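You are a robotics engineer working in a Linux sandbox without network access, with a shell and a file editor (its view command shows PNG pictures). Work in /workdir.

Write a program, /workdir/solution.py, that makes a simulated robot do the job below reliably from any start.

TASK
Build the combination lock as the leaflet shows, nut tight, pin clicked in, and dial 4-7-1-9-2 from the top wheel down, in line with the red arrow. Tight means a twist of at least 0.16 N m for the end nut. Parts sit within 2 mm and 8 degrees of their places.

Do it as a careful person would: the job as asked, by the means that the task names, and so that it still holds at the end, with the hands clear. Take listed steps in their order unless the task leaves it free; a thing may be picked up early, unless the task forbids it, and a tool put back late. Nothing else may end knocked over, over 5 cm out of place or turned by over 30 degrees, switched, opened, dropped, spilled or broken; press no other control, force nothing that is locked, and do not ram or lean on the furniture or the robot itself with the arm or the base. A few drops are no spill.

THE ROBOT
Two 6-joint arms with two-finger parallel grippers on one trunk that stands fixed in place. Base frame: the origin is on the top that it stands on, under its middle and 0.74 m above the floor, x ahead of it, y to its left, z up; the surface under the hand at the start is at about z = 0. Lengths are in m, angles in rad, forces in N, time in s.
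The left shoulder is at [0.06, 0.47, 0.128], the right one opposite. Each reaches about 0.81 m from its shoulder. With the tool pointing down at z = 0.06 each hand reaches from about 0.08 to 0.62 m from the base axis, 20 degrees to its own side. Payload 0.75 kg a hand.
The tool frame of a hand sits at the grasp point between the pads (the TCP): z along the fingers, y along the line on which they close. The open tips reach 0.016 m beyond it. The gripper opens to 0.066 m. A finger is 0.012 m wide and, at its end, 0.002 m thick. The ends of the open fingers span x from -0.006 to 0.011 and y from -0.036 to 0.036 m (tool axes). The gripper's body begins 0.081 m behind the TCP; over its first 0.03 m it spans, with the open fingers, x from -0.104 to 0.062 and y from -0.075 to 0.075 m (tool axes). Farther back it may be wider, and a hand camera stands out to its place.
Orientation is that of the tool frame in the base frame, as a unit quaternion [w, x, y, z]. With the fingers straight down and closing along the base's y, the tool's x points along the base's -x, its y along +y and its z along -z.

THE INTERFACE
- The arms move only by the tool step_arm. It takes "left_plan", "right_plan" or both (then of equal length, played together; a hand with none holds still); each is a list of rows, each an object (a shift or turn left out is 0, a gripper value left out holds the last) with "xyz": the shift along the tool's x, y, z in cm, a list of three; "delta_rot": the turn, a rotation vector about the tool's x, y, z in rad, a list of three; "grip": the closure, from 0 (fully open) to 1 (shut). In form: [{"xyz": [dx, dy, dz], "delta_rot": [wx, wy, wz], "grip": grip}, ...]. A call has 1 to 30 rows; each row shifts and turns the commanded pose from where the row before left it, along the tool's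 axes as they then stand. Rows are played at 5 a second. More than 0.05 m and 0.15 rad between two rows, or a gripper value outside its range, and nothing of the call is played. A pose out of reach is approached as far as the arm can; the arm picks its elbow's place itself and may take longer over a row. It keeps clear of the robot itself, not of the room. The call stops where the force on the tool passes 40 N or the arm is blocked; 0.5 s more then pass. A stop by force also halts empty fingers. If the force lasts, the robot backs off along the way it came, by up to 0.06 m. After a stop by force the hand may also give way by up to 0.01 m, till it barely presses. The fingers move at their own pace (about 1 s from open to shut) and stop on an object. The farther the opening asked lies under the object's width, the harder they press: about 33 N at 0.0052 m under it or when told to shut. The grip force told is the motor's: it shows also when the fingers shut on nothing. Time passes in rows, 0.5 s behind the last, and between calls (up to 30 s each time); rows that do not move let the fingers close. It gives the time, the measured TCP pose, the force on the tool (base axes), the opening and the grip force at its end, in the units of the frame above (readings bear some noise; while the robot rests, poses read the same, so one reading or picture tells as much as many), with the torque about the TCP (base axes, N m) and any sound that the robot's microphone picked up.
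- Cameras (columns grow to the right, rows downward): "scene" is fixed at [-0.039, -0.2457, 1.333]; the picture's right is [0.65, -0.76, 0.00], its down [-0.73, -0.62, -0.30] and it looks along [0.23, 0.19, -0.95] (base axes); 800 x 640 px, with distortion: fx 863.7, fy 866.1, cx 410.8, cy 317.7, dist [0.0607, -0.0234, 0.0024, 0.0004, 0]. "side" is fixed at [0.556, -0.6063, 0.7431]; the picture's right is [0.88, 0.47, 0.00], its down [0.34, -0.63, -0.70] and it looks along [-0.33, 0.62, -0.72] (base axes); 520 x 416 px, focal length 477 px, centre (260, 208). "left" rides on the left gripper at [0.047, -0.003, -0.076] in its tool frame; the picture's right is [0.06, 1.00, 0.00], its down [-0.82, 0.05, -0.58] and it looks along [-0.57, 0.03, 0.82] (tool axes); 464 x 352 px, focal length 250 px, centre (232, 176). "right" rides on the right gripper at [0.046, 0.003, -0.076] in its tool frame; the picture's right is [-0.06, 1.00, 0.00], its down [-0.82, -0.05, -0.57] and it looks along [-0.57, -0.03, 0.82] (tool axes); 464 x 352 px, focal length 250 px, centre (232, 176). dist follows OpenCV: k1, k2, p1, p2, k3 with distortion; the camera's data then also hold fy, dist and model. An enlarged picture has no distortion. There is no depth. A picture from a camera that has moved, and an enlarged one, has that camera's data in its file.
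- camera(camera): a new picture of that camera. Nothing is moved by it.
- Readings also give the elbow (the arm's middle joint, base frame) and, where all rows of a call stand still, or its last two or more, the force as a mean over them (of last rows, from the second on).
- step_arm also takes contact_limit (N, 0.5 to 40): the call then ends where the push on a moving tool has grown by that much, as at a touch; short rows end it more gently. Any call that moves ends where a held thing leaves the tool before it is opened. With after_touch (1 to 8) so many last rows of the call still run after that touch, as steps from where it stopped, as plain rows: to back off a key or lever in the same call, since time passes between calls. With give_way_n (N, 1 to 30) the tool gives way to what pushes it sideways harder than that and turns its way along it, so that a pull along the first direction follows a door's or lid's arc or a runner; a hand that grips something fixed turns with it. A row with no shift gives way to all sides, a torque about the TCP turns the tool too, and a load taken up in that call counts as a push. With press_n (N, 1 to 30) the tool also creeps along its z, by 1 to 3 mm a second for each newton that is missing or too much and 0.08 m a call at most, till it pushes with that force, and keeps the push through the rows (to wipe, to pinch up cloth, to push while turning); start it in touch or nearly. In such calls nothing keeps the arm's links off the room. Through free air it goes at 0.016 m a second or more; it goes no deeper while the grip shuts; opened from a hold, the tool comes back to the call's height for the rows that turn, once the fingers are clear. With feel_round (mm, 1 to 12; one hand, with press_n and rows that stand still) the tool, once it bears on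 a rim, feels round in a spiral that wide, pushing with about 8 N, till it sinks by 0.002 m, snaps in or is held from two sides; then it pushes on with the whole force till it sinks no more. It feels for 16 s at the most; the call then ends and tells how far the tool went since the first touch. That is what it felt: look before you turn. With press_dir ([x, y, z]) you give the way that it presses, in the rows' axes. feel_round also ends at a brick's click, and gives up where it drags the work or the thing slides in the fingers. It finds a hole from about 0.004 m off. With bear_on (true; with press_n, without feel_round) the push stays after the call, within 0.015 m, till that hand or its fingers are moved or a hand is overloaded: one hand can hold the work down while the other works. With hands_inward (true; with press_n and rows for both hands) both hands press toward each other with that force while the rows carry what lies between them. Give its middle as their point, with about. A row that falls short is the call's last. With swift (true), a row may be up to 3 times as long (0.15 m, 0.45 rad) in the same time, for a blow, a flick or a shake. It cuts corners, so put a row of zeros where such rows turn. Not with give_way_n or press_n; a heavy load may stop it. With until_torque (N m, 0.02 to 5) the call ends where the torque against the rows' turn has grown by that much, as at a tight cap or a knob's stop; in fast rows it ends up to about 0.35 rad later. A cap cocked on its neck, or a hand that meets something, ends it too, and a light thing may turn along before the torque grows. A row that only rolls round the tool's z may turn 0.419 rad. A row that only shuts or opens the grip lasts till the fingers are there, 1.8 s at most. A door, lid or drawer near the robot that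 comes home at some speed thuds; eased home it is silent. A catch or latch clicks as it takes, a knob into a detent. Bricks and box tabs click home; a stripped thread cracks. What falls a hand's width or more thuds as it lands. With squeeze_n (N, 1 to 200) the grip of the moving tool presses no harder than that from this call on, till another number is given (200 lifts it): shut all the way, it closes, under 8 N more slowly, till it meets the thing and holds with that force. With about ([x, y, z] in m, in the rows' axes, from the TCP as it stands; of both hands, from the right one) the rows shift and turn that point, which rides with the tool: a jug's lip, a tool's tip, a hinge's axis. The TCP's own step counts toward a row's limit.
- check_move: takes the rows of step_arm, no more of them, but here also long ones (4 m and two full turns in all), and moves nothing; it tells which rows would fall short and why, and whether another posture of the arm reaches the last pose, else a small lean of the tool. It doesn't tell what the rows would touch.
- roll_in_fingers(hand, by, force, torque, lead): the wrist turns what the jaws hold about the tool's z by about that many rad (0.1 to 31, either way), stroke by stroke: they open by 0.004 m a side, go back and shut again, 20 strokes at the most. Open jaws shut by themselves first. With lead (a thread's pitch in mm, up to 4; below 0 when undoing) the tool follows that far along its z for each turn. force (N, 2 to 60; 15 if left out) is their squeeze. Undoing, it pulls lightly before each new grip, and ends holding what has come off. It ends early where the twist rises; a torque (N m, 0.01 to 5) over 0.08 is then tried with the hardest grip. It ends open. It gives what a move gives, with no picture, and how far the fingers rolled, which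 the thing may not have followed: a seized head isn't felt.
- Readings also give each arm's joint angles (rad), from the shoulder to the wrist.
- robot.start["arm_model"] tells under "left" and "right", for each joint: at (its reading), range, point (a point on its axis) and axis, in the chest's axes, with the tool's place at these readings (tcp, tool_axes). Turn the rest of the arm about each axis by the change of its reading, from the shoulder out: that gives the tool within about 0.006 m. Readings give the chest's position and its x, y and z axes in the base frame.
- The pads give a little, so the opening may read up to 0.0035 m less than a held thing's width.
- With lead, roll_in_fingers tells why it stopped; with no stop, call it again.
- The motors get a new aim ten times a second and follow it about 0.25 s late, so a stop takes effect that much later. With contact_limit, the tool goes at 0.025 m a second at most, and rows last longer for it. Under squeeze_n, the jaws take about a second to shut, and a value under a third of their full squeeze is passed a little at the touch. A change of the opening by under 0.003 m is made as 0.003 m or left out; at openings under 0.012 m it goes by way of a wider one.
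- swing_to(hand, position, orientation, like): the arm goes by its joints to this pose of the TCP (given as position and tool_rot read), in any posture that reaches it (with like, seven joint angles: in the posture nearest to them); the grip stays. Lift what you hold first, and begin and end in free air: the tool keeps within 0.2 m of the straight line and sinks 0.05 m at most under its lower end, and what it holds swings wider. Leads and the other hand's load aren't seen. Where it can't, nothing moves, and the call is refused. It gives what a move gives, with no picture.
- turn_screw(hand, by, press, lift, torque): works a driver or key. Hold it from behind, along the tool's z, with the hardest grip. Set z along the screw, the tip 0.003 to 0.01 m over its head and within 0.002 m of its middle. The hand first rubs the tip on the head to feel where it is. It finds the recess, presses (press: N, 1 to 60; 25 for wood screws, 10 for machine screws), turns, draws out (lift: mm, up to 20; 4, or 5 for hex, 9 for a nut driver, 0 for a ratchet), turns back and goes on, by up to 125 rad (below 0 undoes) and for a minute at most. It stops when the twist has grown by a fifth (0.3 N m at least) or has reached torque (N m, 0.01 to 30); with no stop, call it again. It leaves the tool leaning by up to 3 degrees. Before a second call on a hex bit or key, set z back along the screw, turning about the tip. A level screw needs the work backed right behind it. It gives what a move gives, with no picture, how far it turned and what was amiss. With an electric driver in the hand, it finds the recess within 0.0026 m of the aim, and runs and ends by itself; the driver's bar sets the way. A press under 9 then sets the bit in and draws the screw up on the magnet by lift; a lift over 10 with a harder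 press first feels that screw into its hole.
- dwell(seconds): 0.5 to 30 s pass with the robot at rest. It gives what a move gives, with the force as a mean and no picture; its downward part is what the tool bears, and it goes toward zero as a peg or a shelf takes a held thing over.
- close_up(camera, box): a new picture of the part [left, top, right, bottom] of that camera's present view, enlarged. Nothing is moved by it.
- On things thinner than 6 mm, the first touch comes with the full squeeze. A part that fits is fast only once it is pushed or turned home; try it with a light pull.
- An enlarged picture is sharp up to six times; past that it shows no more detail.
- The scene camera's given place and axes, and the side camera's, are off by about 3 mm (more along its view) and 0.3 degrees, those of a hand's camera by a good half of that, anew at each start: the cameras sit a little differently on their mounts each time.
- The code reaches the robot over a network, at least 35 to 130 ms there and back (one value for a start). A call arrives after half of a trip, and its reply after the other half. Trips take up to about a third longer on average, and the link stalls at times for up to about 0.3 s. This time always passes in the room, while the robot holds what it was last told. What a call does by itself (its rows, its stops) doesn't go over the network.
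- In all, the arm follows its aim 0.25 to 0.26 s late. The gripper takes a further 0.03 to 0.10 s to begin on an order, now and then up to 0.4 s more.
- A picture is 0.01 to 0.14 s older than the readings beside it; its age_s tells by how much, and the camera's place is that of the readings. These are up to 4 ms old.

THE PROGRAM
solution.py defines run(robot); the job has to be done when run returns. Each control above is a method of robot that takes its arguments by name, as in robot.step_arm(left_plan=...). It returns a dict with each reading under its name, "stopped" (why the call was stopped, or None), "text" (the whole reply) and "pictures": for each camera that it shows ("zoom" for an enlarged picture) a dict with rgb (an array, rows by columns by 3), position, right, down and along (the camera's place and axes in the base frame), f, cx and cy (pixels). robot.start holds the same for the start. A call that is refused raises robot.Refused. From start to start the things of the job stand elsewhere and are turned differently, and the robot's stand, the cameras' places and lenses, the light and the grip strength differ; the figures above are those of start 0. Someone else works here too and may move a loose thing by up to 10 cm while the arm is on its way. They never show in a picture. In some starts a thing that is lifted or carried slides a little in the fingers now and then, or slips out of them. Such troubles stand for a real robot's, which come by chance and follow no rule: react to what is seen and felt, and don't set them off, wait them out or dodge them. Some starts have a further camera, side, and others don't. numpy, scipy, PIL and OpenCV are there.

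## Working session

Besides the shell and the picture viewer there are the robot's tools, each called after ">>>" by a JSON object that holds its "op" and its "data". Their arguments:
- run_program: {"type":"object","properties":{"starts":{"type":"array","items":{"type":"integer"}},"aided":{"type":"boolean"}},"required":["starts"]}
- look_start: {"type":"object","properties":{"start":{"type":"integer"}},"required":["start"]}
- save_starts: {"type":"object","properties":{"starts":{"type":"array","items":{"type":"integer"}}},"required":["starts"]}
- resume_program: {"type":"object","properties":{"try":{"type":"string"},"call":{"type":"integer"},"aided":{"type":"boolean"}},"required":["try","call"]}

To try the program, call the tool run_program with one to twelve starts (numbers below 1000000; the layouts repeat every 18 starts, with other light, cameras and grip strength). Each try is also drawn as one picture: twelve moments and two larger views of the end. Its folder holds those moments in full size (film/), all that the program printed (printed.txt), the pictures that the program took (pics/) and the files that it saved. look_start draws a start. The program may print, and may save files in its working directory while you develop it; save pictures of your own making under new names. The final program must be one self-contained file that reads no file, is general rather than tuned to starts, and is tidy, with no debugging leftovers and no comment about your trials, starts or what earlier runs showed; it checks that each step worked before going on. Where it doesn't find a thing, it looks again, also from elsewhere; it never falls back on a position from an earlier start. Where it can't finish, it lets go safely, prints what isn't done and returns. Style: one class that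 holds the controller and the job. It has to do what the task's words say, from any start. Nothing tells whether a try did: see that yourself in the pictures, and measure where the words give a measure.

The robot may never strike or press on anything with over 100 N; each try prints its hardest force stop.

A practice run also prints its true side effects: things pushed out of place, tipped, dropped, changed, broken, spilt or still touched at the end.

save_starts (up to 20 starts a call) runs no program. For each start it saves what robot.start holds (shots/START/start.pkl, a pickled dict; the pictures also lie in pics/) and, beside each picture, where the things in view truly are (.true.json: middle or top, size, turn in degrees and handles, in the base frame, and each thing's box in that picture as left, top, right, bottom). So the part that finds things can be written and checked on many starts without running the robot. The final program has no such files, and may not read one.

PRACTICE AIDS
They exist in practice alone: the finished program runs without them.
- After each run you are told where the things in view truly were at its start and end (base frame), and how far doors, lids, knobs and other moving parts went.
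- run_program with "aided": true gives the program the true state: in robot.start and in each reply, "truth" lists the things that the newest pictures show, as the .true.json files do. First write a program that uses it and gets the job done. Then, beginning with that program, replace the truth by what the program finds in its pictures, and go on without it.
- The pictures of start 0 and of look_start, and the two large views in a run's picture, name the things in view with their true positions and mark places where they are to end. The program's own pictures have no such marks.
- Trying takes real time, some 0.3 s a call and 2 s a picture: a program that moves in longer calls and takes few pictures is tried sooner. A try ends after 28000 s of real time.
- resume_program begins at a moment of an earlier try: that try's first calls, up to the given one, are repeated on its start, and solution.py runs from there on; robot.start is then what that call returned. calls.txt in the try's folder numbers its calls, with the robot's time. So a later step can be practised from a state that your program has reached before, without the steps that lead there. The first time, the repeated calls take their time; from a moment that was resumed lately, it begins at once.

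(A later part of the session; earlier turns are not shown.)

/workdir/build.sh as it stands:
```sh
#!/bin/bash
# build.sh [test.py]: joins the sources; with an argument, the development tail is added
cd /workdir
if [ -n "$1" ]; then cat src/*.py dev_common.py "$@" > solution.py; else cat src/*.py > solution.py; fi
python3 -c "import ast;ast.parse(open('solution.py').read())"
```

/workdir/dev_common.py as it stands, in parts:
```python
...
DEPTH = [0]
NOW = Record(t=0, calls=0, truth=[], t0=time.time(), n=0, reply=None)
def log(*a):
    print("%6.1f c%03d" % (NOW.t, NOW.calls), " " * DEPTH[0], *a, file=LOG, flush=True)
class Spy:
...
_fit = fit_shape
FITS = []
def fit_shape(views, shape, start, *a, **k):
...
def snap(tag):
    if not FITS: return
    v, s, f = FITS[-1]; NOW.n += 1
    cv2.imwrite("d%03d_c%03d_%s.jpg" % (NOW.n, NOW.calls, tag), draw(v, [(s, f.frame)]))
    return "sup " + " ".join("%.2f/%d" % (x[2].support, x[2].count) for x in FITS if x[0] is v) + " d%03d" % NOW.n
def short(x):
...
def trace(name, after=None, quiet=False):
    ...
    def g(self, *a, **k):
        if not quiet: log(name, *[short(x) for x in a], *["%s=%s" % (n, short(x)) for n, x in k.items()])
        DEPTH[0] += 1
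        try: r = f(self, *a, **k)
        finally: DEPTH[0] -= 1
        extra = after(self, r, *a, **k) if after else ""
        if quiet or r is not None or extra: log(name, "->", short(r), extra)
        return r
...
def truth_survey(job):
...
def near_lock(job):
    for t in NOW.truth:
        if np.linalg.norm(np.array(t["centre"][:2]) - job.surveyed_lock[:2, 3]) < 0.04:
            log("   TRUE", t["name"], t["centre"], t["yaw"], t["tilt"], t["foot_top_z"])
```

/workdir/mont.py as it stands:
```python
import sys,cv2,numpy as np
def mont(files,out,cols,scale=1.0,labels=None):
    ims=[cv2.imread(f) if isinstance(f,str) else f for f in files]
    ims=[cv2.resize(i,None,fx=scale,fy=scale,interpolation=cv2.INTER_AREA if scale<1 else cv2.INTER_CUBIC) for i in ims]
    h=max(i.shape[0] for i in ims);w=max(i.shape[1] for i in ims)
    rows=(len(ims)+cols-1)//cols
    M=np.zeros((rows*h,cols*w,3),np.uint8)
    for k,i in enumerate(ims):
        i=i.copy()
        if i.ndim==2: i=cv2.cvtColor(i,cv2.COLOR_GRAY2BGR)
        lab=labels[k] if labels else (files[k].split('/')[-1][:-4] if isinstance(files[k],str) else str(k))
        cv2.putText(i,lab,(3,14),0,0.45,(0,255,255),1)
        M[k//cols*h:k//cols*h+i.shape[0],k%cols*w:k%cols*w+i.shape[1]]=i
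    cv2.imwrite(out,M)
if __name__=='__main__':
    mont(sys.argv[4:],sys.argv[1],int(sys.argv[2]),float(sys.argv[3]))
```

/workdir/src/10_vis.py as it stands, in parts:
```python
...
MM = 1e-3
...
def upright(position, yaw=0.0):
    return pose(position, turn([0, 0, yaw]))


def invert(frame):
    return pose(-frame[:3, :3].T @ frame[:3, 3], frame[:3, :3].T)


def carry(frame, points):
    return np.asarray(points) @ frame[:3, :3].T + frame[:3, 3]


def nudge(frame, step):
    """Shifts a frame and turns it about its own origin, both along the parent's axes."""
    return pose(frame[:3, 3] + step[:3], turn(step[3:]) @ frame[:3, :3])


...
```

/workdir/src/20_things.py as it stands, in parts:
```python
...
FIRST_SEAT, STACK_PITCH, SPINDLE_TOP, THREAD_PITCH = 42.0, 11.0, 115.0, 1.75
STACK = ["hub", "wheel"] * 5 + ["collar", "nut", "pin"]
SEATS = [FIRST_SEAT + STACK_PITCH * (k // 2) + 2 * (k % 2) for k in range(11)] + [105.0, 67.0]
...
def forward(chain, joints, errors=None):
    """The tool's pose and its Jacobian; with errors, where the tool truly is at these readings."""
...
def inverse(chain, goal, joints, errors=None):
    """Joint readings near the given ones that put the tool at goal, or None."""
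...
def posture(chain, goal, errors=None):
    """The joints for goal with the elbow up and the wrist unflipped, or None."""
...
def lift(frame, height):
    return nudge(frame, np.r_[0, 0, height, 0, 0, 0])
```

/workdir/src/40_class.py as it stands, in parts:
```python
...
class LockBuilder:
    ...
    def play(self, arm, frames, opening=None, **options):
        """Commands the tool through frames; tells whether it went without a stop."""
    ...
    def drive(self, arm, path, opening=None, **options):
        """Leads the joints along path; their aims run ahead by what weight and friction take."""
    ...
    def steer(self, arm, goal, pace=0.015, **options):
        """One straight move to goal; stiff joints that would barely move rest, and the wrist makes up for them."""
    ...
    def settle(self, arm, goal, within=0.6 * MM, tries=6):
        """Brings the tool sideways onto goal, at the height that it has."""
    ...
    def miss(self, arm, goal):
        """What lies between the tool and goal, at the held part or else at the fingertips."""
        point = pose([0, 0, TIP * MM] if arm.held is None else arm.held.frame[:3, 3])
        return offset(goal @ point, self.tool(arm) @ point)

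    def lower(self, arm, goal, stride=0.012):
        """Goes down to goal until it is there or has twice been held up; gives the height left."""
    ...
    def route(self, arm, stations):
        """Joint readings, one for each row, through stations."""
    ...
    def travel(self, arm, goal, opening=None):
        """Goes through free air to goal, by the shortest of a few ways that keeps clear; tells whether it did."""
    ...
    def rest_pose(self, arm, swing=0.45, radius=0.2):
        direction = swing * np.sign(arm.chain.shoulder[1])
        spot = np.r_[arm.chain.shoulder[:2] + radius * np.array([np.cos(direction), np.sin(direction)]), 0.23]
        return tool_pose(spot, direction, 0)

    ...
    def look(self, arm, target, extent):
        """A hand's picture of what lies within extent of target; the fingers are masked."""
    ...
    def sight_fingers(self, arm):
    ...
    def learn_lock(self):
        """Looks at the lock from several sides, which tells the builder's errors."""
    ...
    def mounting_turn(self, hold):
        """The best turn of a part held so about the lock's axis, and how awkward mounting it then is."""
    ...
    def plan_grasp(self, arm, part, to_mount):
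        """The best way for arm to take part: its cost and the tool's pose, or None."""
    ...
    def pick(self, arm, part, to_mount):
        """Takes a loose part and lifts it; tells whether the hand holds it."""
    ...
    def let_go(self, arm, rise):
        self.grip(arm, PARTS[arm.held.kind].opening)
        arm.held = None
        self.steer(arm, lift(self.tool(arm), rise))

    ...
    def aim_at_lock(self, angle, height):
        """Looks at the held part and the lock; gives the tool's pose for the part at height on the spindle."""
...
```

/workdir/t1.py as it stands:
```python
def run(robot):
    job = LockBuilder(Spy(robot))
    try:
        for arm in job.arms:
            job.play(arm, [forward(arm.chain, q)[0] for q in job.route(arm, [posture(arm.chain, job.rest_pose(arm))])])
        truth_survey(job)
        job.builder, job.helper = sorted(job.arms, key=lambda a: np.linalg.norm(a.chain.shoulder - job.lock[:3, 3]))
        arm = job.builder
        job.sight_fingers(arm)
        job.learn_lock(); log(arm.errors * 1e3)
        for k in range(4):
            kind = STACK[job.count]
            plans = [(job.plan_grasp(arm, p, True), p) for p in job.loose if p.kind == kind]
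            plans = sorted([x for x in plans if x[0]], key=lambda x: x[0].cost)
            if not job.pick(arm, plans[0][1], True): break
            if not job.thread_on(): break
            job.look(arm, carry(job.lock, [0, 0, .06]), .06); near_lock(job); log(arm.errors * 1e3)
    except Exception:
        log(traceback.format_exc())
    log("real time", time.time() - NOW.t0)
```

>>> {"op": "run_program", "data": {"starts": [3,8], "aided": true}}

```text
start 3: the program ran to its end; ended at 34 s after 27 calls; force stops 0; side effects: com hub2 is still touched; picture: runs/011_start3/film.png
truly, at the start (base frame, m): wheel hub middle [0.399, 0.168, 0.006], turned 69.0 degrees; number wheel middle [0.272, -0.544, 0.004], turned -40.0 degrees; wheel hub middle [0.379, 0.018, 0.006], turned -96.0 degrees; number wheel middle [0.403, -0.456, 0.004], turned -36.0 degrees; wheel hub middle [0.253, -0.013, 0.006], turned -84.0 degrees; number wheel middle [0.331, -0.468, 0.004], turned -56.0 degrees; wheel hub middle [0.406, 0.073, 0.006], turned -74.0 degrees; number wheel middle [0.417, -0.042, 0.004], turned 140.0 degrees; wheel hub middle [0.515, 0.128, 0.006], turned -107.0 degrees; number wheel middle [0.415, -0.219, 0.004], turned 36.0 degrees; thrust collar middle [0.246, -0.139, 0.004], turned 8.0 degrees; end nut middle [0.342, 0.085, 0.005], turned -44.0 degrees; locking pin middle [0.381, -0.346, 0.044], turned -77.0 degrees; combination lock body middle [0.318, -0.13, 0.063], turned -90.0 degrees; pin stand middle [0.381, -0.346, 0.017], turned -77.0 degrees; combination lock leaflet middle [0.574, -0.145, 0.133], turned -88.0 degrees
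truly, at the end (base frame, m): wheel hub middle [0.399, 0.168, 0.006], turned 69.0 degrees; number wheel middle [0.272, -0.544, 0.004], turned -40.0 degrees; wheel hub middle [0.379, 0.018, 0.006], turned -96.0 degrees; number wheel middle [0.403, -0.456, 0.004], turned -36.0 degrees; wheel hub middle [0.253, -0.013, 0.006], turned -84.0 degrees; number wheel middle [0.331, -0.468, 0.004], turned -56.0 degrees; wheel hub middle [0.406, 0.073, 0.006], turned -74.0 degrees; number wheel middle [0.417, -0.042, 0.004], turned 140.0 degrees; wheel hub middle [0.515, 0.128, 0.006], turned -107.0 degrees; number wheel middle [0.415, -0.219, 0.004], turned 36.0 degrees; thrust collar middle [0.246, -0.139, 0.004], turned 8.0 degrees; end nut middle [0.342, 0.085, 0.005], turned -44.0 degrees; locking pin middle [0.381, -0.346, 0.044], turned -77.0 degrees; combination lock body middle [0.318, -0.13, 0.063], turned -90.0 degrees; combination lock leaflet middle [0.574, -0.145, 0.133], turned -88.0 degrees; pin stand middle [0.381, -0.346, 0.017], turned -77.0 degrees

start 8: the program ran to its end; ended at 34 s after 31 calls; force stops 0; side effects: com hub2 is still touched; picture: runs/011_start8/film.png
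truly, at the start (base frame, m): wheel hub middle [0.012, 0.128, 0.006], turned 13.0 degrees; number wheel middle [0.161, -0.093, 0.004], turned -138.0 degrees; wheel hub middle [0.175, -0.027, 0.006], turned -130.0 degrees; number wheel middle [0.226, -0.449, 0.004], turned -162.0 degrees; wheel hub middle [0.316, -0.017, 0.006], turned -64.0 degrees; number wheel middle [0.347, -0.155, 0.004], turned -145.0 degrees; wheel hub middle [0.097, 0.109, 0.006], turned -120.0 degrees; number wheel middle [0.229, -0.245, 0.004], turned -173.0 degrees; wheel hub middle [0.336, 0.068, 0.006], turned -167.0 degrees; number wheel middle [0.179, -0.177, 0.004], turned 29.0 degrees; thrust collar middle [0.41, -0.172, 0.004], turned -95.0 degrees; end nut middle [0.293, 0.191, 0.005], turned -178.0 degrees; locking pin middle [0.307, -0.299, 0.044], turned -58.0 degrees; pin stand middle [0.307, -0.299, 0.017], turned -58.0 degrees; combination lock body middle [0.268, -0.13, 0.063], turned -90.0 degrees; combination lock leaflet middle [0.547, -0.126, 0.133], turned -90.0 degrees
truly, at the end (base frame, m): wheel hub middle [0.012, 0.128, 0.006], turned 13.0 degrees; number wheel middle [0.161, -0.093, 0.004], turned -138.0 degrees; wheel hub middle [0.175, -0.027, 0.006], turned -130.0 degrees; number wheel middle [0.226, -0.449, 0.004], turned -162.0 degrees; wheel hub middle [0.315, -0.019, 0.006], turned -64.0 degrees; number wheel middle [0.347, -0.155, 0.004], turned -145.0 degrees; wheel hub middle [0.097, 0.109, 0.006], turned -120.0 degrees; number wheel middle [0.229, -0.245, 0.004], turned -173.0 degrees; wheel hub middle [0.336, 0.068, 0.006], turned -167.0 degrees; number wheel middle [0.179, -0.177, 0.004], turned 29.0 degrees; end nut middle [0.293, 0.191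, 0.005], turned -178.0 degrees; locking pin middle [0.307, -0.299, 0.044], turned -58.0 degrees; combination lock body middle [0.268, -0.13, 0.063], turned -90.0 degrees; combination lock leaflet middle [0.547, -0.126, 0.133], turned -90.0 degrees; pin stand middle [0.307, -0.299, 0.017], turned -58.0 degrees
```

```bash
cd /workdir; cut -c1-170 runs/011_start3/log.txt | tail -n +18 | head -110
```

```text
  26.4 c020  plan_grasp -> None 
  26.4 c020  pick right hub True
  26.4 c020   plan_grasp -> cost 0.03 
  29.9 c022   travel -> True z 51.6 miss [ 1.8 -2.6  1.1  0.2 -0.3 -0. ] sag [ -3 -13   8   5  -8  -5] F [1.1 1.3 1.6] gap 36.1
  29.9 c023   sight_part -> True sup 0.99/136 0.98/136 d007 res [ 0.64  0.07 -0.21  0.33 -1.1   0.05] [252.5 -13.0 0.0] yaw 7.7
  31.2 c024   steer -> True z 32.7 miss [-0.1 -0.1  1.   0.2  0.4 -0.2] sag [ -3 -13   7   5  -7  -5] F [0.2 0.8 2.2] gap 28.1
  31.2 c024   settle right [254.0 -11.7 17.7] 0.0010
  31.2 c024   settle -> True 
  31.2 c024   lower right [254.0 -11.7 17.7] 0.0090
  32.2 c025    steer -> True z 23.6 miss [-0.8  0.5  0.1 -0.6  0.9 -0.3] sag [ -3 -13   7   7  -7  -5] F [2.5 6.1 0.5] gap 28.1
  33.4 c026    steer -> True z 17.6 miss [-0.1  0.3  0.1  0.1  0.5 -0.3] sag [ -3 -12   5   8  -5  -5] F [-4.7 -8.6  1.3] gap 28.1
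  33.4 c026   lower -> -0.0001 
  34.4 c027   grip -> None gap 20.9 z 17.7
  34.4 c027  Traceback (most recent call last):
  File "solution.py", line 1048, in run
    if not job.pick(arm, plans[0][1], True): break
           ~~~~~~~~^^^^^^^^^^^^^^^^^^^^^^^^
  File "solution.py", line 995, in g
    try: r = f(self, *a, **k)
             ~^^^^^^^^^^^^^^^
  File "solution.py", line 896, in pick
    self.loose.remove(part)
    ~~~~~~~~~~~~~~~~~^^^^^^
ValueError: The truth value of an array with more than one element is ambiguous. Use a.any() or a.all()

  34.4 c027  real time 24.253743886947632
```

```bash
cd /workdir && sed -i 's/        self.loose.remove(part)/        self.loose = [other for other in self.loose if other is not part]/' src/40_class.py && ./build.sh t1.py
```

```text
(no output)
```

>>> {"op": "run_program", "data": {"starts": [3,8], "aided": true}}

```text
start 3: the program ran to its end; ended at 163 s after 168 calls; force stops 0; side effects: none; picture: runs/012_start3/film.png
truly, at the start (base frame, m): wheel hub middle [0.399, 0.168, 0.006], turned 69.0 degrees; number wheel middle [0.272, -0.544, 0.004], turned -40.0 degrees; wheel hub middle [0.379, 0.018, 0.006], turned -96.0 degrees; number wheel middle [0.403, -0.456, 0.004], turned -36.0 degrees; wheel hub middle [0.253, -0.013, 0.006], turned -84.0 degrees; number wheel middle [0.331, -0.468, 0.004], turned -56.0 degrees; wheel hub middle [0.406, 0.073, 0.006], turned -74.0 degrees; number wheel middle [0.417, -0.042, 0.004], turned 140.0 degrees; wheel hub middle [0.515, 0.128, 0.006], turned -107.0 degrees; number wheel middle [0.415, -0.219, 0.004], turned 36.0 degrees; thrust collar middle [0.246, -0.139, 0.004], turned 8.0 degrees; end nut middle [0.342, 0.085, 0.005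], turned -44.0 degrees; locking pin middle [0.381, -0.346, 0.044], turned -77.0 degrees; combination lock body middle [0.318, -0.13, 0.063], turned -90.0 degrees; pin stand middle [0.381, -0.346, 0.017], turned -77.0 degrees; combination lock leaflet middle [0.574, -0.145, 0.133], turned -88.0 degrees
truly, at the end (base frame, m): wheel hub middle [0.399, 0.168, 0.006], turned 69.0 degrees; number wheel middle [0.272, -0.544, 0.004], turned -40.0 degrees; wheel hub middle [0.32, -0.13, 0.058], turned -90.0 degrees; number wheel middle [0.32, -0.13, 0.048], turned 1.0 degrees; wheel hub middle [0.32, -0.13, 0.047], turned -90.0 degrees; number wheel middle [0.331, -0.468, 0.004], turned -56.0 degrees; wheel hub middle [0.406, 0.073, 0.006], turned -74.0 degrees; number wheel middle [0.417, -0.042, 0.004], turned 140.0 degrees; wheel hub middle [0.515, 0.128, 0.006], turned -107.0 degrees; number wheel middle [0.32, -0.13, 0.059], turned 31.0 degrees; thrust collar middle [0.246, -0.139, 0.004], turned 8.0 degrees; end nut middle [0.342, 0.085, 0.005], turned -44.0 degrees; locking pin middle [0.381, -0.346, 0.044], turned -77.0 degrees; combination lock body middle [0.318, -0.13, 0.063], turned -90.0 degrees; combination lock leaflet middle [0.574, -0.145, 0.133], turned -88.0 degrees; pin stand middle [0.381, -0.346, 0.017], turned -77.0 degrees

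start 8: the program ran to its end; ended at 43 s after 42 calls; force stops 0; side effects: com hub2 is still touched; picture: runs/012_start8/film.png
truly, at the start (base frame, m): wheel hub middle [0.012, 0.128, 0.006], turned 13.0 degrees; number wheel middle [0.161, -0.093, 0.004], turned -138.0 degrees; wheel hub middle [0.175, -0.027, 0.006], turned -130.0 degrees; number wheel middle [0.226, -0.449, 0.004], turned -162.0 degrees; wheel hub middle [0.316, -0.017, 0.006], turned -64.0 degrees; number wheel middle [0.347, -0.155, 0.004], turned -145.0 degrees; wheel hub middle [0.097, 0.109, 0.006], turned -120.0 degrees; number wheel middle [0.229, -0.245, 0.004], turned -173.0 degrees; wheel hub middle [0.336, 0.068, 0.006], turned -167.0 degrees; number wheel middle [0.179, -0.177, 0.004], turned 29.0 degrees; thrust collar middle [0.41, -0.172, 0.004], turned -95.0 degrees; end nut middle [0.293, 0.191, 0.005], turned -178.0 degrees; locking pin middle [0.307, -0.299, 0.044], turned -58.0 degrees; pin stand middle [0.307, -0.299, 0.017], turned -58.0 degrees; combination lock body middle [0.268, -0.13, 0.063], turned -90.0 degrees; combination lock leaflet middle [0.547, -0.126, 0.133], turned -90.0 degrees
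truly, at the end (base frame, m): wheel hub middle [0.012, 0.128, 0.006], turned 13.0 degrees; number wheel middle [0.161, -0.093, 0.004], turned -138.0 degrees; wheel hub middle [0.175, -0.027, 0.006], turned -130.0 degrees; number wheel middle [0.226, -0.449, 0.004], turned -162.0 degrees; wheel hub middle [0.271, -0.127, 0.121], turned -89.0 degrees; number wheel middle [0.347, -0.155, 0.004], turned -145.0 degrees; wheel hub middle [0.097, 0.109, 0.006], turned -120.0 degrees; number wheel middle [0.229, -0.245, 0.004], turned -173.0 degrees; wheel hub middle [0.336, 0.068, 0.006], turned -167.0 degrees; number wheel middle [0.179, -0.177, 0.004], turned 29.0 degrees; thrust collar middle [0.41, -0.172, 0.004], turned -95.0 degrees; end nut middle [0.293, 0.191, 0.005], turned -178.0 degrees; locking pin middle [0.307, -0.299, 0.044], turned -58.0 degrees; combination lock body middle [0.268, -0.129, 0.063], turned -90.0 degrees; pin stand middle [0.307, -0.299, 0.017], turned -58.0 degrees; combination lock leaflet middle [0.547, -0.126, 0.133], turned -90.0 degrees
```

```bash
cd /workdir; cut -c1-170 runs/012_start3/log.txt | tail -n +28 | grep -v -e "plan_grasp" -e "lower right" -e "settle right" | head -120
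```

```text
  33.2 c026    steer -> True z 17.9 miss [ 0.1  0.7 -0.2 -0.   0.6 -0.6] sag [-1 -9  2 10 -4 -4] F [-3.7 -6.7  2.8] gap 28.1
  33.2 c026   lower -> 0.0002 
  34.2 c027   grip -> None gap 20.9 z 18.0
  35.8 c028   steer -> True z 63.8 miss [-0.5  0.7  4.2  0.4 -0.3  0.2] sag [ -1 -13   2  10  -4  -4] F [ 0.9  0.8 -4.6] gap 20.9
  35.8 c029   sight_held -> True sup 0.81/91 d008 held [ 1.85  0.39 16.56] gap 20.9 axis [ 0.4 -0.3] yaw -146.6
  35.8 c029  pick -> True 
  35.8 c029  thread_on
  39.0 c031   travel -> True z 151.9 miss [-0.5 -1.3 -4.3 -0.6  0.1 -0.3] sag [  0 -11   8   7  -8   3] F [0.7 0.2 3.8] gap 20.9
  39.0 c033   sight_held -> True sup 0.91/89 d009 held [ 2.32  0.46 16.17] gap 20.9 axis [-2.6 -0.3] yaw -146.8
  39.0 c033   sight_lock -> [320.4 -129.9 0.1] sup 0.94/179 0.94/179 d010 res [-0.06 -0.05 -0.1  -0.17 -0.08 -0.05] local [0.07 0.03 0.08 0.14 0.07 0.03]
  40.0 c034    steer -> True z 152.2 miss [-1.9  0.9 -0.2  0.  -0.4  0.5] sag [  4 -13  13   4 -12   3] F [7.1 6.5 1.4] gap 20.9
  40.8 c035    steer -> True z 151.8 miss [-1.  -0.1  0.3  0.2 -0.1  0.1] sag [  5 -13  13   4 -10   3] F [4.4 4.7 1.1] gap 20.9
  40.8 c035   settle -> True 
  42.0 c036    steer -> True z 138.4 miss [ 0.8  1.3  1.5 -0.   0.   0.1] sag [  5 -13  10   6  -9   3] F [4.5 4.4 1.2] gap 20.9
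  42.8 c037    steer -> True z 137.5 miss [-0.1 -0.5 -2.1 -0.5  0.2  0. ] sag [  5 -13  10   5  -7   3] F [3.9 3.3 1. ] gap 20.9
  43.6 c038    steer -> True z 137.3 miss [-0.7  0.2 -2.  -0.3  0.4  0. ] sag [  5 -13  10   6  -6   3] F [6.2 5.3 1.5] gap 20.9
  43.6 c038   lower -> 0.0020 
  44.4 c039    steer -> True z 137.3 miss [-0.3  0.5  0.  -0.3  0.3  0.3] sag [  5 -13  10   8  -6   3] F [ 2.9  0.8 -0.3] gap 20.9
  44.4 c039   settle -> True 
  45.6 c040    steer -> True z 125.5 miss [ 1.6  0.6 -0.2 -0.3  0.   0.2] sag [  5 -10   5   7  -3   3] F [-0.6  0.1  2.1] gap 20.9
  45.6 c040   lower -> 0.0002 
  45.6 c042   sight_held -> True sup 0.92/89 d011 held [ 2.28  0.5  16.21] gap 20.9 axis [-2.1 -0.3] yaw -145.8
  45.6 c042   sight_lock -> [320.4 -130.0 -0.1] sup 0.94/148 0.93/148 d012 res [-0.07  0.09  0.12 -0.04  0.07  0.02] local [ 0.05 -0.1  -0.1   0.02 -0.03 -0.02]
  46.6 c043    steer -> True z 123.5 miss [ 1.1  0.5  1.7  0.3 -0.1  0.1] sag [  5 -11   3   5  -3   1] F [-4.2 -6.6 -1.8] gap 20.9
  46.6 c043   settle -> True 
  47.4 c044    steer -> True z 120.8 miss [-0.9 -0.2 -0.6 -0.2  0.5  0.1] sag [  5 -11   3   6  -3   1] F [3.4 4.1 1.4] gap 20.9
  47.4 c044   lower -> 0.0006 
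  48.2 c045    steer -> True z 120.5 miss [0.4 0.5 0.2 0.1 0.2 0.1] sag [  5 -11   3   7  -2   1] F [-0.1  0.3 -0.4] gap 20.9
  49.0 c046    steer -> True z 120.5 miss [0.6 0.7 0.  0.1 0.1 0.1] sag [  5 -11   3   7  -5   1] F [-3.8 -5.1 -1.8] gap 20.9
  49.8 c047    steer -> True z 120.4 miss [-0.5 -0.6  0.1 -0.3  0.4  0.1] sag [  5 -11   3   7  -3   1] F [ 0.7  1.4 -0.8] gap 20.9
  50.6 c048    steer -> True z 120.4 miss [-0.5 -0.6  0.  -0.3  0.4  0.1] sag [  5 -11   3   7  -1   1] F [ 3.   1.9 -1.1] gap 20.9
  51.4 c049    steer -> True z 120.8 miss [ 0.9 -0.3 -0.3 -0.1  0.   0.2] sag [  5 -11   3   6  -2   1] F [1.  0.2 0.1] gap 20.9
  52.1 c050    steer -> True z 120.7 miss [ 0.4  0.3  0.1 -0.1  0.2  0.1] sag [  5 -11   3   6  -3   1] F [-0.5 -0.8 -1.7] gap 20.9
  52.1 c050   settle -> False 
  53.1 c051    steer -> True z 112.0 miss [ 0.5  0.5 -1.9  0.   0.2 -0. ] sag [ 5 -9  3  6 -4  1] F [ 0.9 -0.3  3.6] gap 20.9
  53.9 c052    steer -> True z 112.0 miss [ 0.4  0.  -1.8 -0.1  0.2  0.1] sag [ 5 -9  3  6 -5  1] F [-0.3 -0.1 -0.8] gap 20.9
  54.7 c053    steer -> True z 111.9 miss [ 0.6  0.2 -1.7 -0.1  0.1  0.1] sag [ 5 -9  3  4 -6  1] F [-1.8 -2.9 -2.2] gap 20.9
  54.7 c053   lower -> 0.0017 
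  55.9 c054    steer -> True z 100.5 miss [-0.  -0.4 -0.7 -0.1  0.3  0. ] sag [ 5 -6  2  5 -4  1] F [ 0.3 -0.2  3.5] gap 20.9
  57.1 c055    steer -> True z 88.5 miss [ 0.1 -0.3  0.   0.1  0.2 -0. ] sag [ 5 -7  1  5 -3  1] F [0.3 0.4 2.5] gap 20.9
  58.3 c056    steer -> True z 76.9 miss [ 0.4 -0.5 -0.5  0.   0.2 -0. ] sag [ 5 -6  1  3 -2  1] F [ 0.2 -0.2  2.5] gap 20.9
  59.6 c057    steer -> True z 63.2 miss [ 0.7  0.2  1.7  0.4  0.2 -0.3] sag [ 5 -7  0  3 -2  1] F [-1.2 -1.6  1.1] gap 20.9
  60.4 c058    steer -> True z 59.6 miss [ 1.  -0.5 -1.4  0.2  0.6 -0.4] sag [ 5 -7  4  4 -8  1] F [2.6 3.4 4.5] gap 20.9
  61.2 c059    steer -> True z 59.6 miss [ 1.  -0.4 -1.4  0.2  0.6 -0.3] sag [ 3 -7  4  7 -9  1] F [-0.2 -1.2  1.7] gap 20.9
  62.0 c060    steer -> True z 59.6 miss [ 1.  -0.4 -1.4  0.2  0.6 -0.3] sag [  1  -7   4   9 -10   1] F [0.9 0.8 0.3] gap 20.9
  62.0 c060   lower -> 0.0014 
  62.0 c060   let_go right 0.0880
  62.9 c061    grip -> None gap 27.7 z 59.8
  64.7 c062    steer -> True z 145.1 miss [-0.2  0.7  2.6 -0.3 -0.   0.8] sag [ 1 -7 -6  7  2  1] F [ 1.6  0.3 -4.2] gap 27.7
  64.7 c062  thread_on -> True 
  64.7 c063     TRUE wheel hub [0.32, -0.129, 0.048] -89.0 0 [0.042, 0.053]
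  64.7 c063     TRUE combination lock body [0.318, -0.13, 0.063] -90.0 0 [0.01, 0.115]
  64.7 c063  [ 27.47  12.8   -6.49 -68.05 -16.95  24.79  -0.79   2.31   5.55  -2.01  -0.14   0.02   1.64   1.44   1.47  -0.06   1.2    0.74]
  64.7 c063  pick right wheel True
  69.8 c065   travel -> True z 53.6 miss [-1.1 -4.5 -2.3 -1.1  0.1  0. ] sag [  1  -7   0 -10  -4   9] F [0.  0.5 3.6] gap 54.0
  69.8 c066   sight_part -> True sup 0.91/126 0.91/126 d013 res [-0.73 -0.18  0.58 -0.08 -0.16  0.08] [403.7 -455.8 0.0] yaw 54.0
  70.9 c067   steer -> True z 32.7 miss [-0.  -0.9 -0.4  0.   0.1 -0.3] sag [  1  -5   0 -12  -3   7] F [ 0.2 -0.4  2.9] gap 46.0
  70.9 c067   settle -> True 
  71.9 c068    steer -> True z 24.3 miss [-0.8 -0.  -0.6  0.2 -0.  -0.5] sag [  1  -6   2 -11  -5   7] F [ 0.3 -0.6  2. ] gap 46.0
  72.9 c069    steer -> True z 16.6 miss [-0.9 -0.  -0.3  0.2 -0.  -0.5] sag [  1  -7   3 -11  -6   7] F [ 1.2 -1.1  3. ] gap 46.0
  72.9 c069   lower -> 0.0003 
  73.9 c070   grip -> None gap 32.7 z 16.0
  75.5 c071   steer -> True z 63.6 miss [ 2.   0.8  2.5  0.1 -0.1  0.3] sag [  1  -6  -1 -11  -2   7] F [-0.3 -0.4 -4.9] gap 32.7
  75.5 c072   sight_held -> True sup 0.93/107 d014 held [ 2.68  0.39 16.56] gap 32.7 axis [0.2 0. ] yaw 126.5
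  75.5 c072  pick -> True 
  75.5 c072  thread_on
  79.9 c074   travel -> True z 148.2 miss [ 0.  -0.4 -0.6  0.2  0.6  0.2] sag [-3 -4 -2 -2 -1 -2] F [0.7 0.3 2.2] gap 32.7
  79.9 c076   sight_held -> True sup 0.88/106 d015 held [ 2.75  0.37 16.38] gap 32.7 axis [ 0.1 -0.1] yaw 126.5
  79.9 c076   sight_lock -> [320.2 -130.0 0.1] sup 0.97/113 0.95/115 d016 res [-0.02 -0.22 -0.13  0.13 -0.39  0.01] local [ 0.09  0.23  0.09 -0.03  0.1  -0.01]
  79.9 c076   settle -> True 
  81.3 c077    steer -> True z 137.7 miss [-1.4  1.1 -1.3 -0.3  0.8 -0.1] sag [-3 -4  0  1 -4 -1] F [1.1 3.4 2.4] gap 32.7
  82.1 c078    steer -> True z 135.0 miss [-0.7  0.9  0.5 -0.6  0.8 -0. ] sag [-3 -4  0  3 -2 -1] F [2.  2.7 1.5] gap 32.7
  82.1 c078   lower -> -0.0005 
  82.9 c079    steer -> True z 131.7 miss [ 0.7  0.5  3.2  0.2 -0.2  0. ] sag [-3 -5 -4  3  0 -1] F [-6.6 -5.8 -1.6] gap 32.7
  83.7 c080    steer -> True z 132.2 miss [-0.   0.9 -0.4  0.3 -0.2  0.1] sag [-3 -5 -4  5 -3 -1] F [-2.  -2.9 -1.6] gap 32.7
  84.5 c081    steer -> True z 132.0 miss [-1.2 -0.7  0.2 -0.1  0.2  0. ] sag [-3 -5 -4  6 -1 -1] F [ 0.3 -0.2  0.1] gap 32.7
  85.3 c082    steer -> True z 132.1 miss [ 0.4  0.2 -0.2  0.2 -0.1  0. ] sag [-3 -5 -4  5 -1 -1] F [-3.4 -2.2 -1.3] gap 32.7
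  85.3 c082   settle -> True 
  86.3 c083    steer -> True z 127.0 miss [-1.2 -0.6 -1.5 -0.3  0.4  0.1] sag [-3 -5 -1  7 -2 -1] F [2.6 3.6 2.4] gap 32.7
  87.1 c084    steer -> True z 126.8 miss [-0.3 -0.3 -1.3 -0.3  0.3  0.2] sag [-3 -5 -1  6  0 -1] F [-0.8 -1.1  0.5] gap 32.7
  87.8 c085    steer -> True z 126.8 miss [-0.3 -0.3 -1.3 -0.3  0.3  0.2] sag [-3 -5 -1  6  1 -1] F [ 0.6  1.1 -0.3] gap 32.7
  87.8 c085   lower -> 0.0013 
  87.8 c087   sight_held -> True sup 0.92/106 d017 held [ 2.86  0.38 16.46] gap 32.7 axis [-0.4 -0.1] yaw 126.5
  87.8 c087   sight_lock -> [320.1 -130.3 0.1] sup 0.93/100 0.92/100 d018 res [ 0.08  0.15 -0.09  0.13 -0.33  0.02] local [-0.01 -0.13  0.06  0.01  0.09  0.  ]
  87.8 c087   settle -> True 
  89.3 c088    steer -> True z 115.9 miss [-0.1 -1.3 -0.8 -0.8  0.3  0.2] sag [-3 -5  0  6  1 -1] F [1.3 3.7 2.5] gap 32.7
  90.5 c089    steer -> True z 102.8 miss [-0.2 -1.4  1.1 -0.1 -0.1  0.2] sag [-3 -6  1  4  2 -1] F [-0.6 -0.3  2.8] gap 32.7
  91.6 c090    steer -> True z 93.6 miss [-0.1 -0.2 -2.8 -0.4  0.4  0.1] sag [-3 -6  7  6 -6 -1] F [1.1 1.7 2. ] gap 32.7
  92.8 c091    steer -> True z 80.3 miss [0.6 0.5 1.2 0.1 0.  0.1] sag [-3 -6  5  6 -4 -1] F [0.8 0.  1.7] gap 32.7
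  93.8 c092    steer -> True z 75.1 miss [-0.9  0.1 -1.5 -0.4  0.7  0. ] sag [-3 -6  8  7 -8 -1] F [1.6 1.2 1.4] gap 32.7
  94.7 c093    steer -> True z 72.2 miss [ 0.4  0.5  1.4 -0.6  0.5  0.1] sag [-3 -6  5  7 -6 -1] F [2.  3.1 1.7] gap 32.7
  94.7 c093   lower -> -0.0014 
  95.5 c094    steer -> True z 72.2 miss [ 0.5  0.1  0.  -0.8  0.6  0.2] sag [-3 -6  4  7 -6 -1] F [-3.9 -3.9 -1. ] gap 32.7
  95.5 c094   settle -> True 
  96.5 c095    steer -> True z 60.9 miss [ 0.6  0.3  2.6  0.1 -0.1  0.2] sag [-3 -7  2  7 -2 -1] F [-6.3 -5.6  1.3] gap 32.7
  96.5 c095   lower -> -0.0026 
  96.5 c095   lower -> 0.0004 
  96.5 c095   let_go right 0.0860
  97.5 c096    grip -> None gap 46.0 z 59.4
  99.3 c097    steer -> True z 143.2 miss [ 0.1  0.4  2.2  0.  -0.3  0.1] sag [ -3 -10   0   5   0  -1] F [-0.3  0.7 -5.1] gap 46.0
  99.3 c097  thread_on -> True 
  99.3 c098     TRUE number wheel [0.32, -0.13, 0.048] 1.0 0 [0.044, 0.053]
  99.3 c098     TRUE wheel hub [0.32, -0.13, 0.048] -90.0 0 [0.042, 0.053]
  99.3 c098     TRUE combination lock body [0.318, -0.13, 0.063] -90.0 0 [0.01, 0.115]
  99.3 c098  [ 26.28   2.51  -5.17 -68.11 -20.47  25.02 -21.2  -10.49  18.09  -2.37   0.47   1.1    1.69   1.24   1.5   -0.57   0.86   0.55]
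  99.3 c098  pick right hub True
 102.8 c100   travel -> True z 53.0 miss [-2.7  1.7  0.7  0.4 -0.3  0.5] sag [  1 -17  14   6 -11  -4] F [0.6 0.8 4.1] gap 35.7
 102.8 c101   sight_part -> True sup 0.96/130 0.97/130 d019 res [ 0.5  -0.01  0.43 -0.03 -0.54 -0.  ] [378.5 17.9 0.0] yaw -5.7
 104.5 c102   steer -> True z 32.9 miss [-2.   2.   1.8 -0.4  0.4  0.1] sag [  3 -17  10   6 -10  -4] F [2.2 2.5 2.3] gap 27.7
 105.3 c103    steer -> True z 32.7 miss [ 0.3 -0.2  0.2 -1.  -0.4  0.3] sag [  3 -17  10   5 -10  -4] F [ 0.  -1.1 -1. ] gap 27.7
 105.3 c103   settle -> True 
 106.3 c104    steer -> True z 27.0 miss [-0.8 -1.5 -3.3 -1.1 -0.2  0.1] sag [  3 -14   9   5  -6  -4] F [-1.3 -2.3  2. ] gap 27.7
 107.3 c105    steer -> True z 19.4 miss [-0.6 -0.8 -0.7 -0.7 -0.3 -0.1] sag [  3 -13   9   4  -3  -4] F [1.5 2.1 2.4] gap 27.7
 107.3 c105   lower -> 0.0007 
 108.3 c106   grip -> None gap 20.9 z 18.6
 109.8 c107   steer -> True z 59.2 miss [ 0.1  1.4  9.4  1.  -0.7  0. ] sag [  3 -23  13   4  -8  -4] F [ 0.   1.2 -5. ] gap 20.9
 109.8 c108   sight_held -> True sup 0.74/89 d020 held [ 3.15  0.52 18.95] gap 20.9 axis [-11.3   0.7] yaw -122.7
 109.8 c108  pick -> True 
 109.8 c108  thread_on
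 113.3 c110   travel -> True z 153.4 miss [ 3.2  0.6 -3.2 -0.6  0.5 -0.8] sag [ 0 -8  0  4  0  4] F [0.2 1.3 3.4] gap 20.9
```

```bash
cd /workdir && cut -c1-170 runs/012_start8/log.txt | grep -v -e "plan_grasp" -e "lower right" -e "settle right" | head -48 | tail -36; grep -e sight_held -e TRUE runs/012_start3/log.txt | tail -16 | cut -c1-150; python3 mont.py v/a.png 3 0.75 runs/012_start8/d00[789]*.jpg runs/012_start8/d010*.jpg runs/012_start3/d02[01]*.jpg
```

```text
  22.6 c020  [  7.12  -8.97   9.99  12.86 -31.73  48.19  -3.97   1.86   8.13  -0.83  -1.05   1.26  -0.25   3.48  -0.32   0.48   2.08   2.09]
  22.6 c020  pick right hub True
  26.4 c022   travel -> True z 52.2 miss [-1.8  0.8  0.5 -0.  -0.1  0.1] sag [-1 -7  2  8 -6 -2] F [1.4 0.4 4. ] gap 36.0
  26.4 c023   sight_part -> True sup 0.87/136 0.87/136 d007 res [ 0.76 -0.38 -0.17  0.8   0.14  0.13] [315.3 -16.5 0.0] yaw 25.8
  27.5 c024   steer -> True z 33.0 miss [-1.5 -1.5  0.7 -0.2 -0.2  0.2] sag [  0 -11   8   9  -8  -2] F [1.4 1.  3.2] gap 28.1
  28.3 c025    steer -> True z 32.9 miss [ 0.1  1.   0.1  0.4 -0.6  0.2] sag [  0 -11   8  10  -8  -2] F [-4.2 -6.4 -0.1] gap 28.1
  28.3 c025   settle -> True 
  29.3 c026    steer -> True z 25.7 miss [-1.  -0.9 -1.7 -0.7 -0.   0.5] sag [  0 -11  11  11 -10  -2] F [2.2 2.6 0.9] gap 28.1
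  30.2 c027    steer -> True z 18.6 miss [ 0.2  0.7 -0.9 -0.1 -0.4  0.5] sag [ 0 -9 11 11 -9 -2] F [ -5.7 -10.8   4.4] gap 28.1
  31.0 c028    steer -> True z 18.6 miss [ 0.   0.  -0.9 -0.2 -0.4  0.5] sag [  0  -9  11  10 -11  -2] F [-1.5 -2.6  1.3] gap 28.1
  31.8 c029    steer -> True z 18.6 miss [-0.1 -0.4 -0.9 -0.4 -0.4  0.5] sag [  0  -9  11  10 -10  -2] F [-2.1 -2.3  1.4] gap 28.1
  31.8 c029   lower -> 0.0009 
  32.8 c030   grip -> None gap 20.9 z 18.8
  34.3 c031   steer -> True z 59.7 miss [ 1.2  3.1  9.   0.8 -0.6 -0.1] sag [  0 -15   5  10  -7  -2] F [-0.5  1.5 -4.5] gap 20.9
  34.3 c032   sight_held -> True sup 0.81/90 d008 held [ 1.83 -0.07 16.86] gap 20.9 axis [-1.8  0.7] yaw -145.7
  34.3 c032  pick -> True 
  34.3 c032  thread_on
  37.3 c034   travel -> True z 149.6 miss [-2.5 -0.3 -1.6 -0.6  0.2  0.5] sag [  3 -13   5   9  -2  -6] F [1.  0.3 3.3] gap 20.9
  37.3 c036   sight_held -> True sup 0.81/90 d009 held [ 1.83 -0.05 17.  ] gap 20.9 axis [-1.8  0.8] yaw -145.5
  37.3 c036   sight_lock -> [269.6 -129.2 0.1] sup 0.87/186 0.87/186 d010 res [ 0.01 -0.09 -0.17  0.02  0.1   0.1 ] local [-0.02  0.09  0.12 -0.02 -0.08 -0.06]
  38.3 c037    steer -> True z 149.2 miss [ 0.1  0.9  0.  -0.1 -0.3  0.7] sag [  3 -13   5  11  -3  -6] F [ 2.1 -0.2 -0.5] gap 20.9
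  38.3 c037   settle -> True 
  39.5 c038    steer -> True z 138.7 miss [ 1.9 -1.  -1.5 -1.1 -0.   0.6] sag [  3 -13   7   9  -6  -6] F [2.9 4.2 1.5] gap 20.9
  40.3 c039    steer -> True z 136.3 miss [ 1.6  1.4 -0.1 -0.1 -0.   0.5] sag [  3 -10   3   8  -4  -6] F [-4.2 -6.8 -2.4] gap 20.9
  40.3 c039   lower -> 0.0001 
  41.0 c040    steer -> True z 135.7 miss [ 0.4  0.3  0.6 -0.3  0.4  0.1] sag [  3 -10   3   9  -6  -7] F [ 0.8 -1.   0.8] gap 20.9
  41.0 c040   settle -> True 
  42.0 c041    steer -> True z 134.1 miss [-1.2 -3.1 -7.9 -1.   0.9 -0. ] sag [ 3 -3  7  9 -5 -7] F [ 1.7  3.5 14. ] gap 20.9
  43.0 c042    steer -> True z 133.9 miss [-1.1 -2.7 -7.7 -0.8  1.1 -0.3] sag [ 3  3 12 10 -5 -7] F [ 1.5  1.7 17.5] gap 20.9
  43.0 c042   lower -> 0.0077 
  43.0 c042  Traceback (most recent call last):
  File "solution.py", line 1049, in run
    if not job.thread_on(): break
           ~~~~~~~~~~~~~^^
  File "solution.py", line 995, in g
    try: r = f(self, *a, **k)
  99.3 c098     TRUE combination lock body [0.318, -0.13, 0.063] -90.0 0 [0.01, 0.115]
 109.8 c108   sight_held -> True sup 0.74/89 d020 held [ 3.15  0.52 18.95] gap 20.9 axis [-11.3   0.7] yaw -122.7
 113.3 c112   sight_held -> True sup 0.87/88 d021 held [ 2.68  0.37 19.34] gap 20.9 axis [-8.2  0.8] yaw -123.6
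 119.0 c120   sight_held -> True sup 0.86/90 d023 held [ 2.42  0.35 19.79] gap 20.9 axis [-7.9  0.8] yaw -123.5
 135.1 c137     TRUE wheel hub [0.32, -0.13, 0.059] -89.0 0 [0.053, 0.064]
 135.1 c137     TRUE number wheel [0.32, -0.13, 0.048] 1.0 0 [0.044, 0.053]
 135.1 c137     TRUE wheel hub [0.32, -0.13, 0.048] -90.0 0 [0.042, 0.053]
 135.1 c137     TRUE combination lock body [0.318, -0.13, 0.063] -90.0 0 [0.01, 0.115]
 144.3 c146   sight_held -> True sup 0.89/105 d026 held [ 1.69  0.47 15.37] gap 32.7 axis [ 0.3 -0. ] yaw 94.0
 147.5 c150   sight_held -> True sup 0.97/106 d027 held [ 1.72  0.5  15.49] gap 32.7 axis [-0.2 -0.2] yaw 94.0
 151.5 c156   sight_held -> True sup 0.95/106 d029 held [ 1.74  0.5  15.53] gap 32.7 axis [-0.1 -0.2] yaw 94.0
 162.7 c168     TRUE wheel hub [0.32, -0.13, 0.058] -90.0 0 [0.053, 0.064]
 162.7 c168     TRUE number wheel [0.32, -0.13, 0.048] 1.0 0 [0.044, 0.052]
 162.7 c168     TRUE wheel hub [0.32, -0.13, 0.047] -90.0 0 [0.042, 0.053]
 162.7 c168     TRUE number wheel [0.32, -0.13, 0.059] 31.0 0 [0.055, 0.063]
 162.7 c168     TRUE combination lock body [0.318, -0.13, 0.063] -90.0 0 [0.01, 0.115]
```

View /workdir/v/a.png

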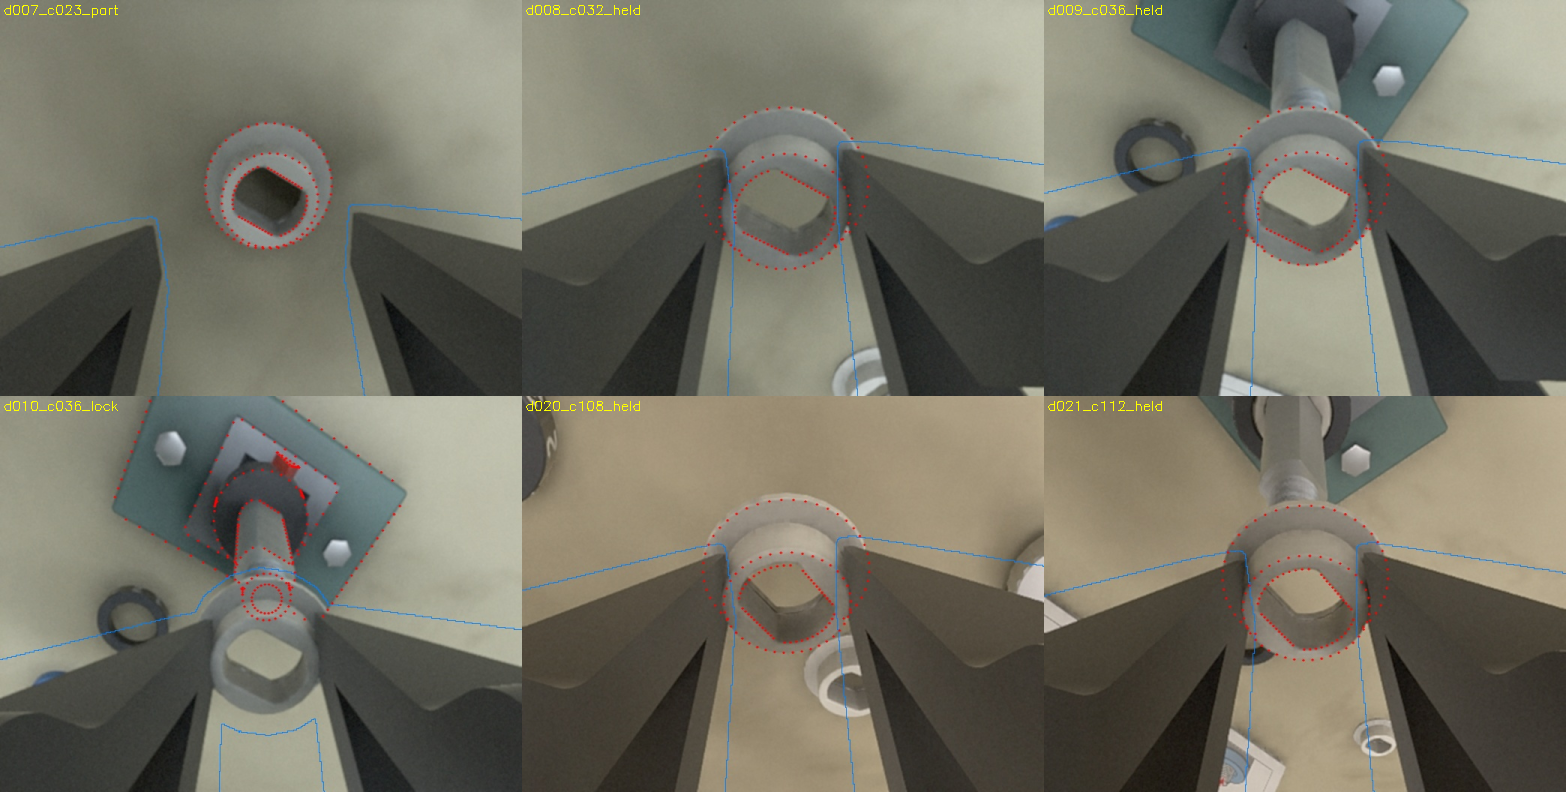

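```bash
cd /workdir && python3 - <<'EOF'
s=open('dev_common.py').read()
s=s.replace('''    return "sup " +''','''    if KEEP: pickle.dump((v.rgb, v.frame, v.focal, v.centre, np.packbits(v.free), f.frame, getattr(v, "tool", None), getattr(s, "tag", None), NOW.kind), open("d%03d_%s.pkl" % (NOW.n, tag), "wb"))
    return "sup " +''').replace("FITS = []","FITS = []; KEEP = True; NOW.kind = None")
s=s.replace('''        DEPTH[0] += 1
''','''        DEPTH[0] += 1; NOW.kind = self.count
''')
open('dev_common.py','w').write(s)
EOF
cat > t3.py <<'EOF'
def wiggle(job, arm, goal, radius, press):
    here = job.tool(arm); height = -job.miss(arm, goal)[2]
    base = lift(goal, height - press)
    residue = invert(forward(arm.chain, arm.joints)[0]) @ arm.read
    q = inverse(arm.chain, lift(goal, height) @ invert(residue), arm.joints, arm.errors)
    tool, J = forward(arm.chain, q, arm.errors)
    J[:3] += np.cross(J[3:].T, tool[:3, :3] @ arm.held.frame[:3, 3]).T
    push = np.zeros(6); push[1:3] = -J[2, 1:3] / np.sum(J[2, 1:3] ** 2) * press
    path = []
    for k in range(22):
        r = radius * min(1, (k + 2) / 14) * (k < 20); a = k * np.pi / 4
        d = np.zeros(6); d[[3, 4]] = np.linalg.solve(J[:2, [3, 4]], [r * np.cos(a), r * np.sin(a)])
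        path.append(q + d + push)
    sag = arm.sag.copy(); job.drive(arm, path); arm.sag = sag
def probe(job, angle, rim, tests):
    arm = job.builder
    for dx, dy, how in tests:
        goal = job.aim_at_lock(angle, rim + 2.5)
        off = nudge(goal, np.r_[dx * MM, dy * MM, 0, 0, 0, 0])
        job.lower(arm, off, 0.008); job.settle(arm, off, 0.5 * MM); m0 = job.miss(arm, goal)
        sag = arm.sag.copy()
        left = job.lower(arm, lift(off, -7 * MM), 0.003); m1 = job.miss(arm, goal)
        text = "PROBE rim %d off %s before %s after %s left %.1f F %s" % (rim, (dx, dy), (-m0[:3] * 1e3).round(1), (-m1[:3] * 1e3).round(1), left * 1e3, arm.force)
        if left > 2.5 * MM:
            t = NOW.t
            if how == "feel":
                job.play(arm, [arm.aim] * 2, press_n=6, feel_round=4)
            else:
                arm.sag = sag; wiggle(job, arm, off, 3.5 * MM, 2.5 * MM)
            text += " | %s -> %s F %s t %.1f" % (how, (-job.miss(arm, goal)[:3] * 1e3).round(1), arm.force, NOW.t - t)
        log(text)
        for k in range(4):
            if job.miss(arm, lift(goal, 0.003))[2] > 0: job.steer(arm, lift(goal, 0.008))
def run(robot):
    job = LockBuilder(Spy(robot))
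    try:
        for arm in job.arms:
            job.play(arm, [forward(arm.chain, q)[0] for q in job.route(arm, [posture(arm.chain, job.rest_pose(arm))])])
        truth_survey(job)
        job.builder, job.helper = sorted(job.arms, key=lambda a: np.linalg.norm(a.chain.shoulder - job.lock[:3, 3]))
        arm = job.builder
        job.sight_fingers(arm)
        job.learn_lock(); log(arm.errors * 1e3)
        for k in range(2):
            kind = STACK[job.count]
            plans = [(job.plan_grasp(arm, p, True), p) for p in job.loose if p.kind == kind]
            plans = sorted([x for x in plans if x[0]], key=lambda x: x[0].cost)
            if not job.pick(arm, plans[0][1], True): break
            angle, _ = job.mounting_turn(arm.held.frame)
            job.travel(arm, job.lock @ upright([0, 0, (SPINDLE_TOP + 16) * MM], angle) @ invert(arm.held.frame))
            tests = [(0, 0, "wiggle"), (1, 0, "wiggle"), (-1, 0, "wiggle"), (1.7, 0, "wiggle"), (-1.7, 0, "wiggle"), (2.5, 0, "wiggle"), (-2.5, 0, "wiggle"), (0, 2, "wiggle"), (0, -2, "wiggle"), (2.5, 0, "feel"), (-2.5, 0, "feel"), (0, 0, "wiggle")]
            if kind == "hub": probe(job, angle, SPINDLE_TOP, tests)
            else:
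                job.lower(arm, job.aim_at_lock(angle, 60)); probe(job, angle, 53, tests)
            goal = job.aim_at_lock(angle, SEATS[k])
            for n in range(3):
                if job.lower(arm, goal, 0.004 if n else 0.003) < 2.5 * MM: break
                wiggle(job, arm, goal, 3.5 * MM, 2.5 * MM)
            job.let_go(arm, 0.09); job.count += 1
            job.look(arm, carry(job.lock, [0, 0, .06]), .06); near_lock(job)
    except Exception:
        log(traceback.format_exc())
    log("real time", time.time() - NOW.t0)
EOF
./build.sh t3.py
```

```text
(no output)
```

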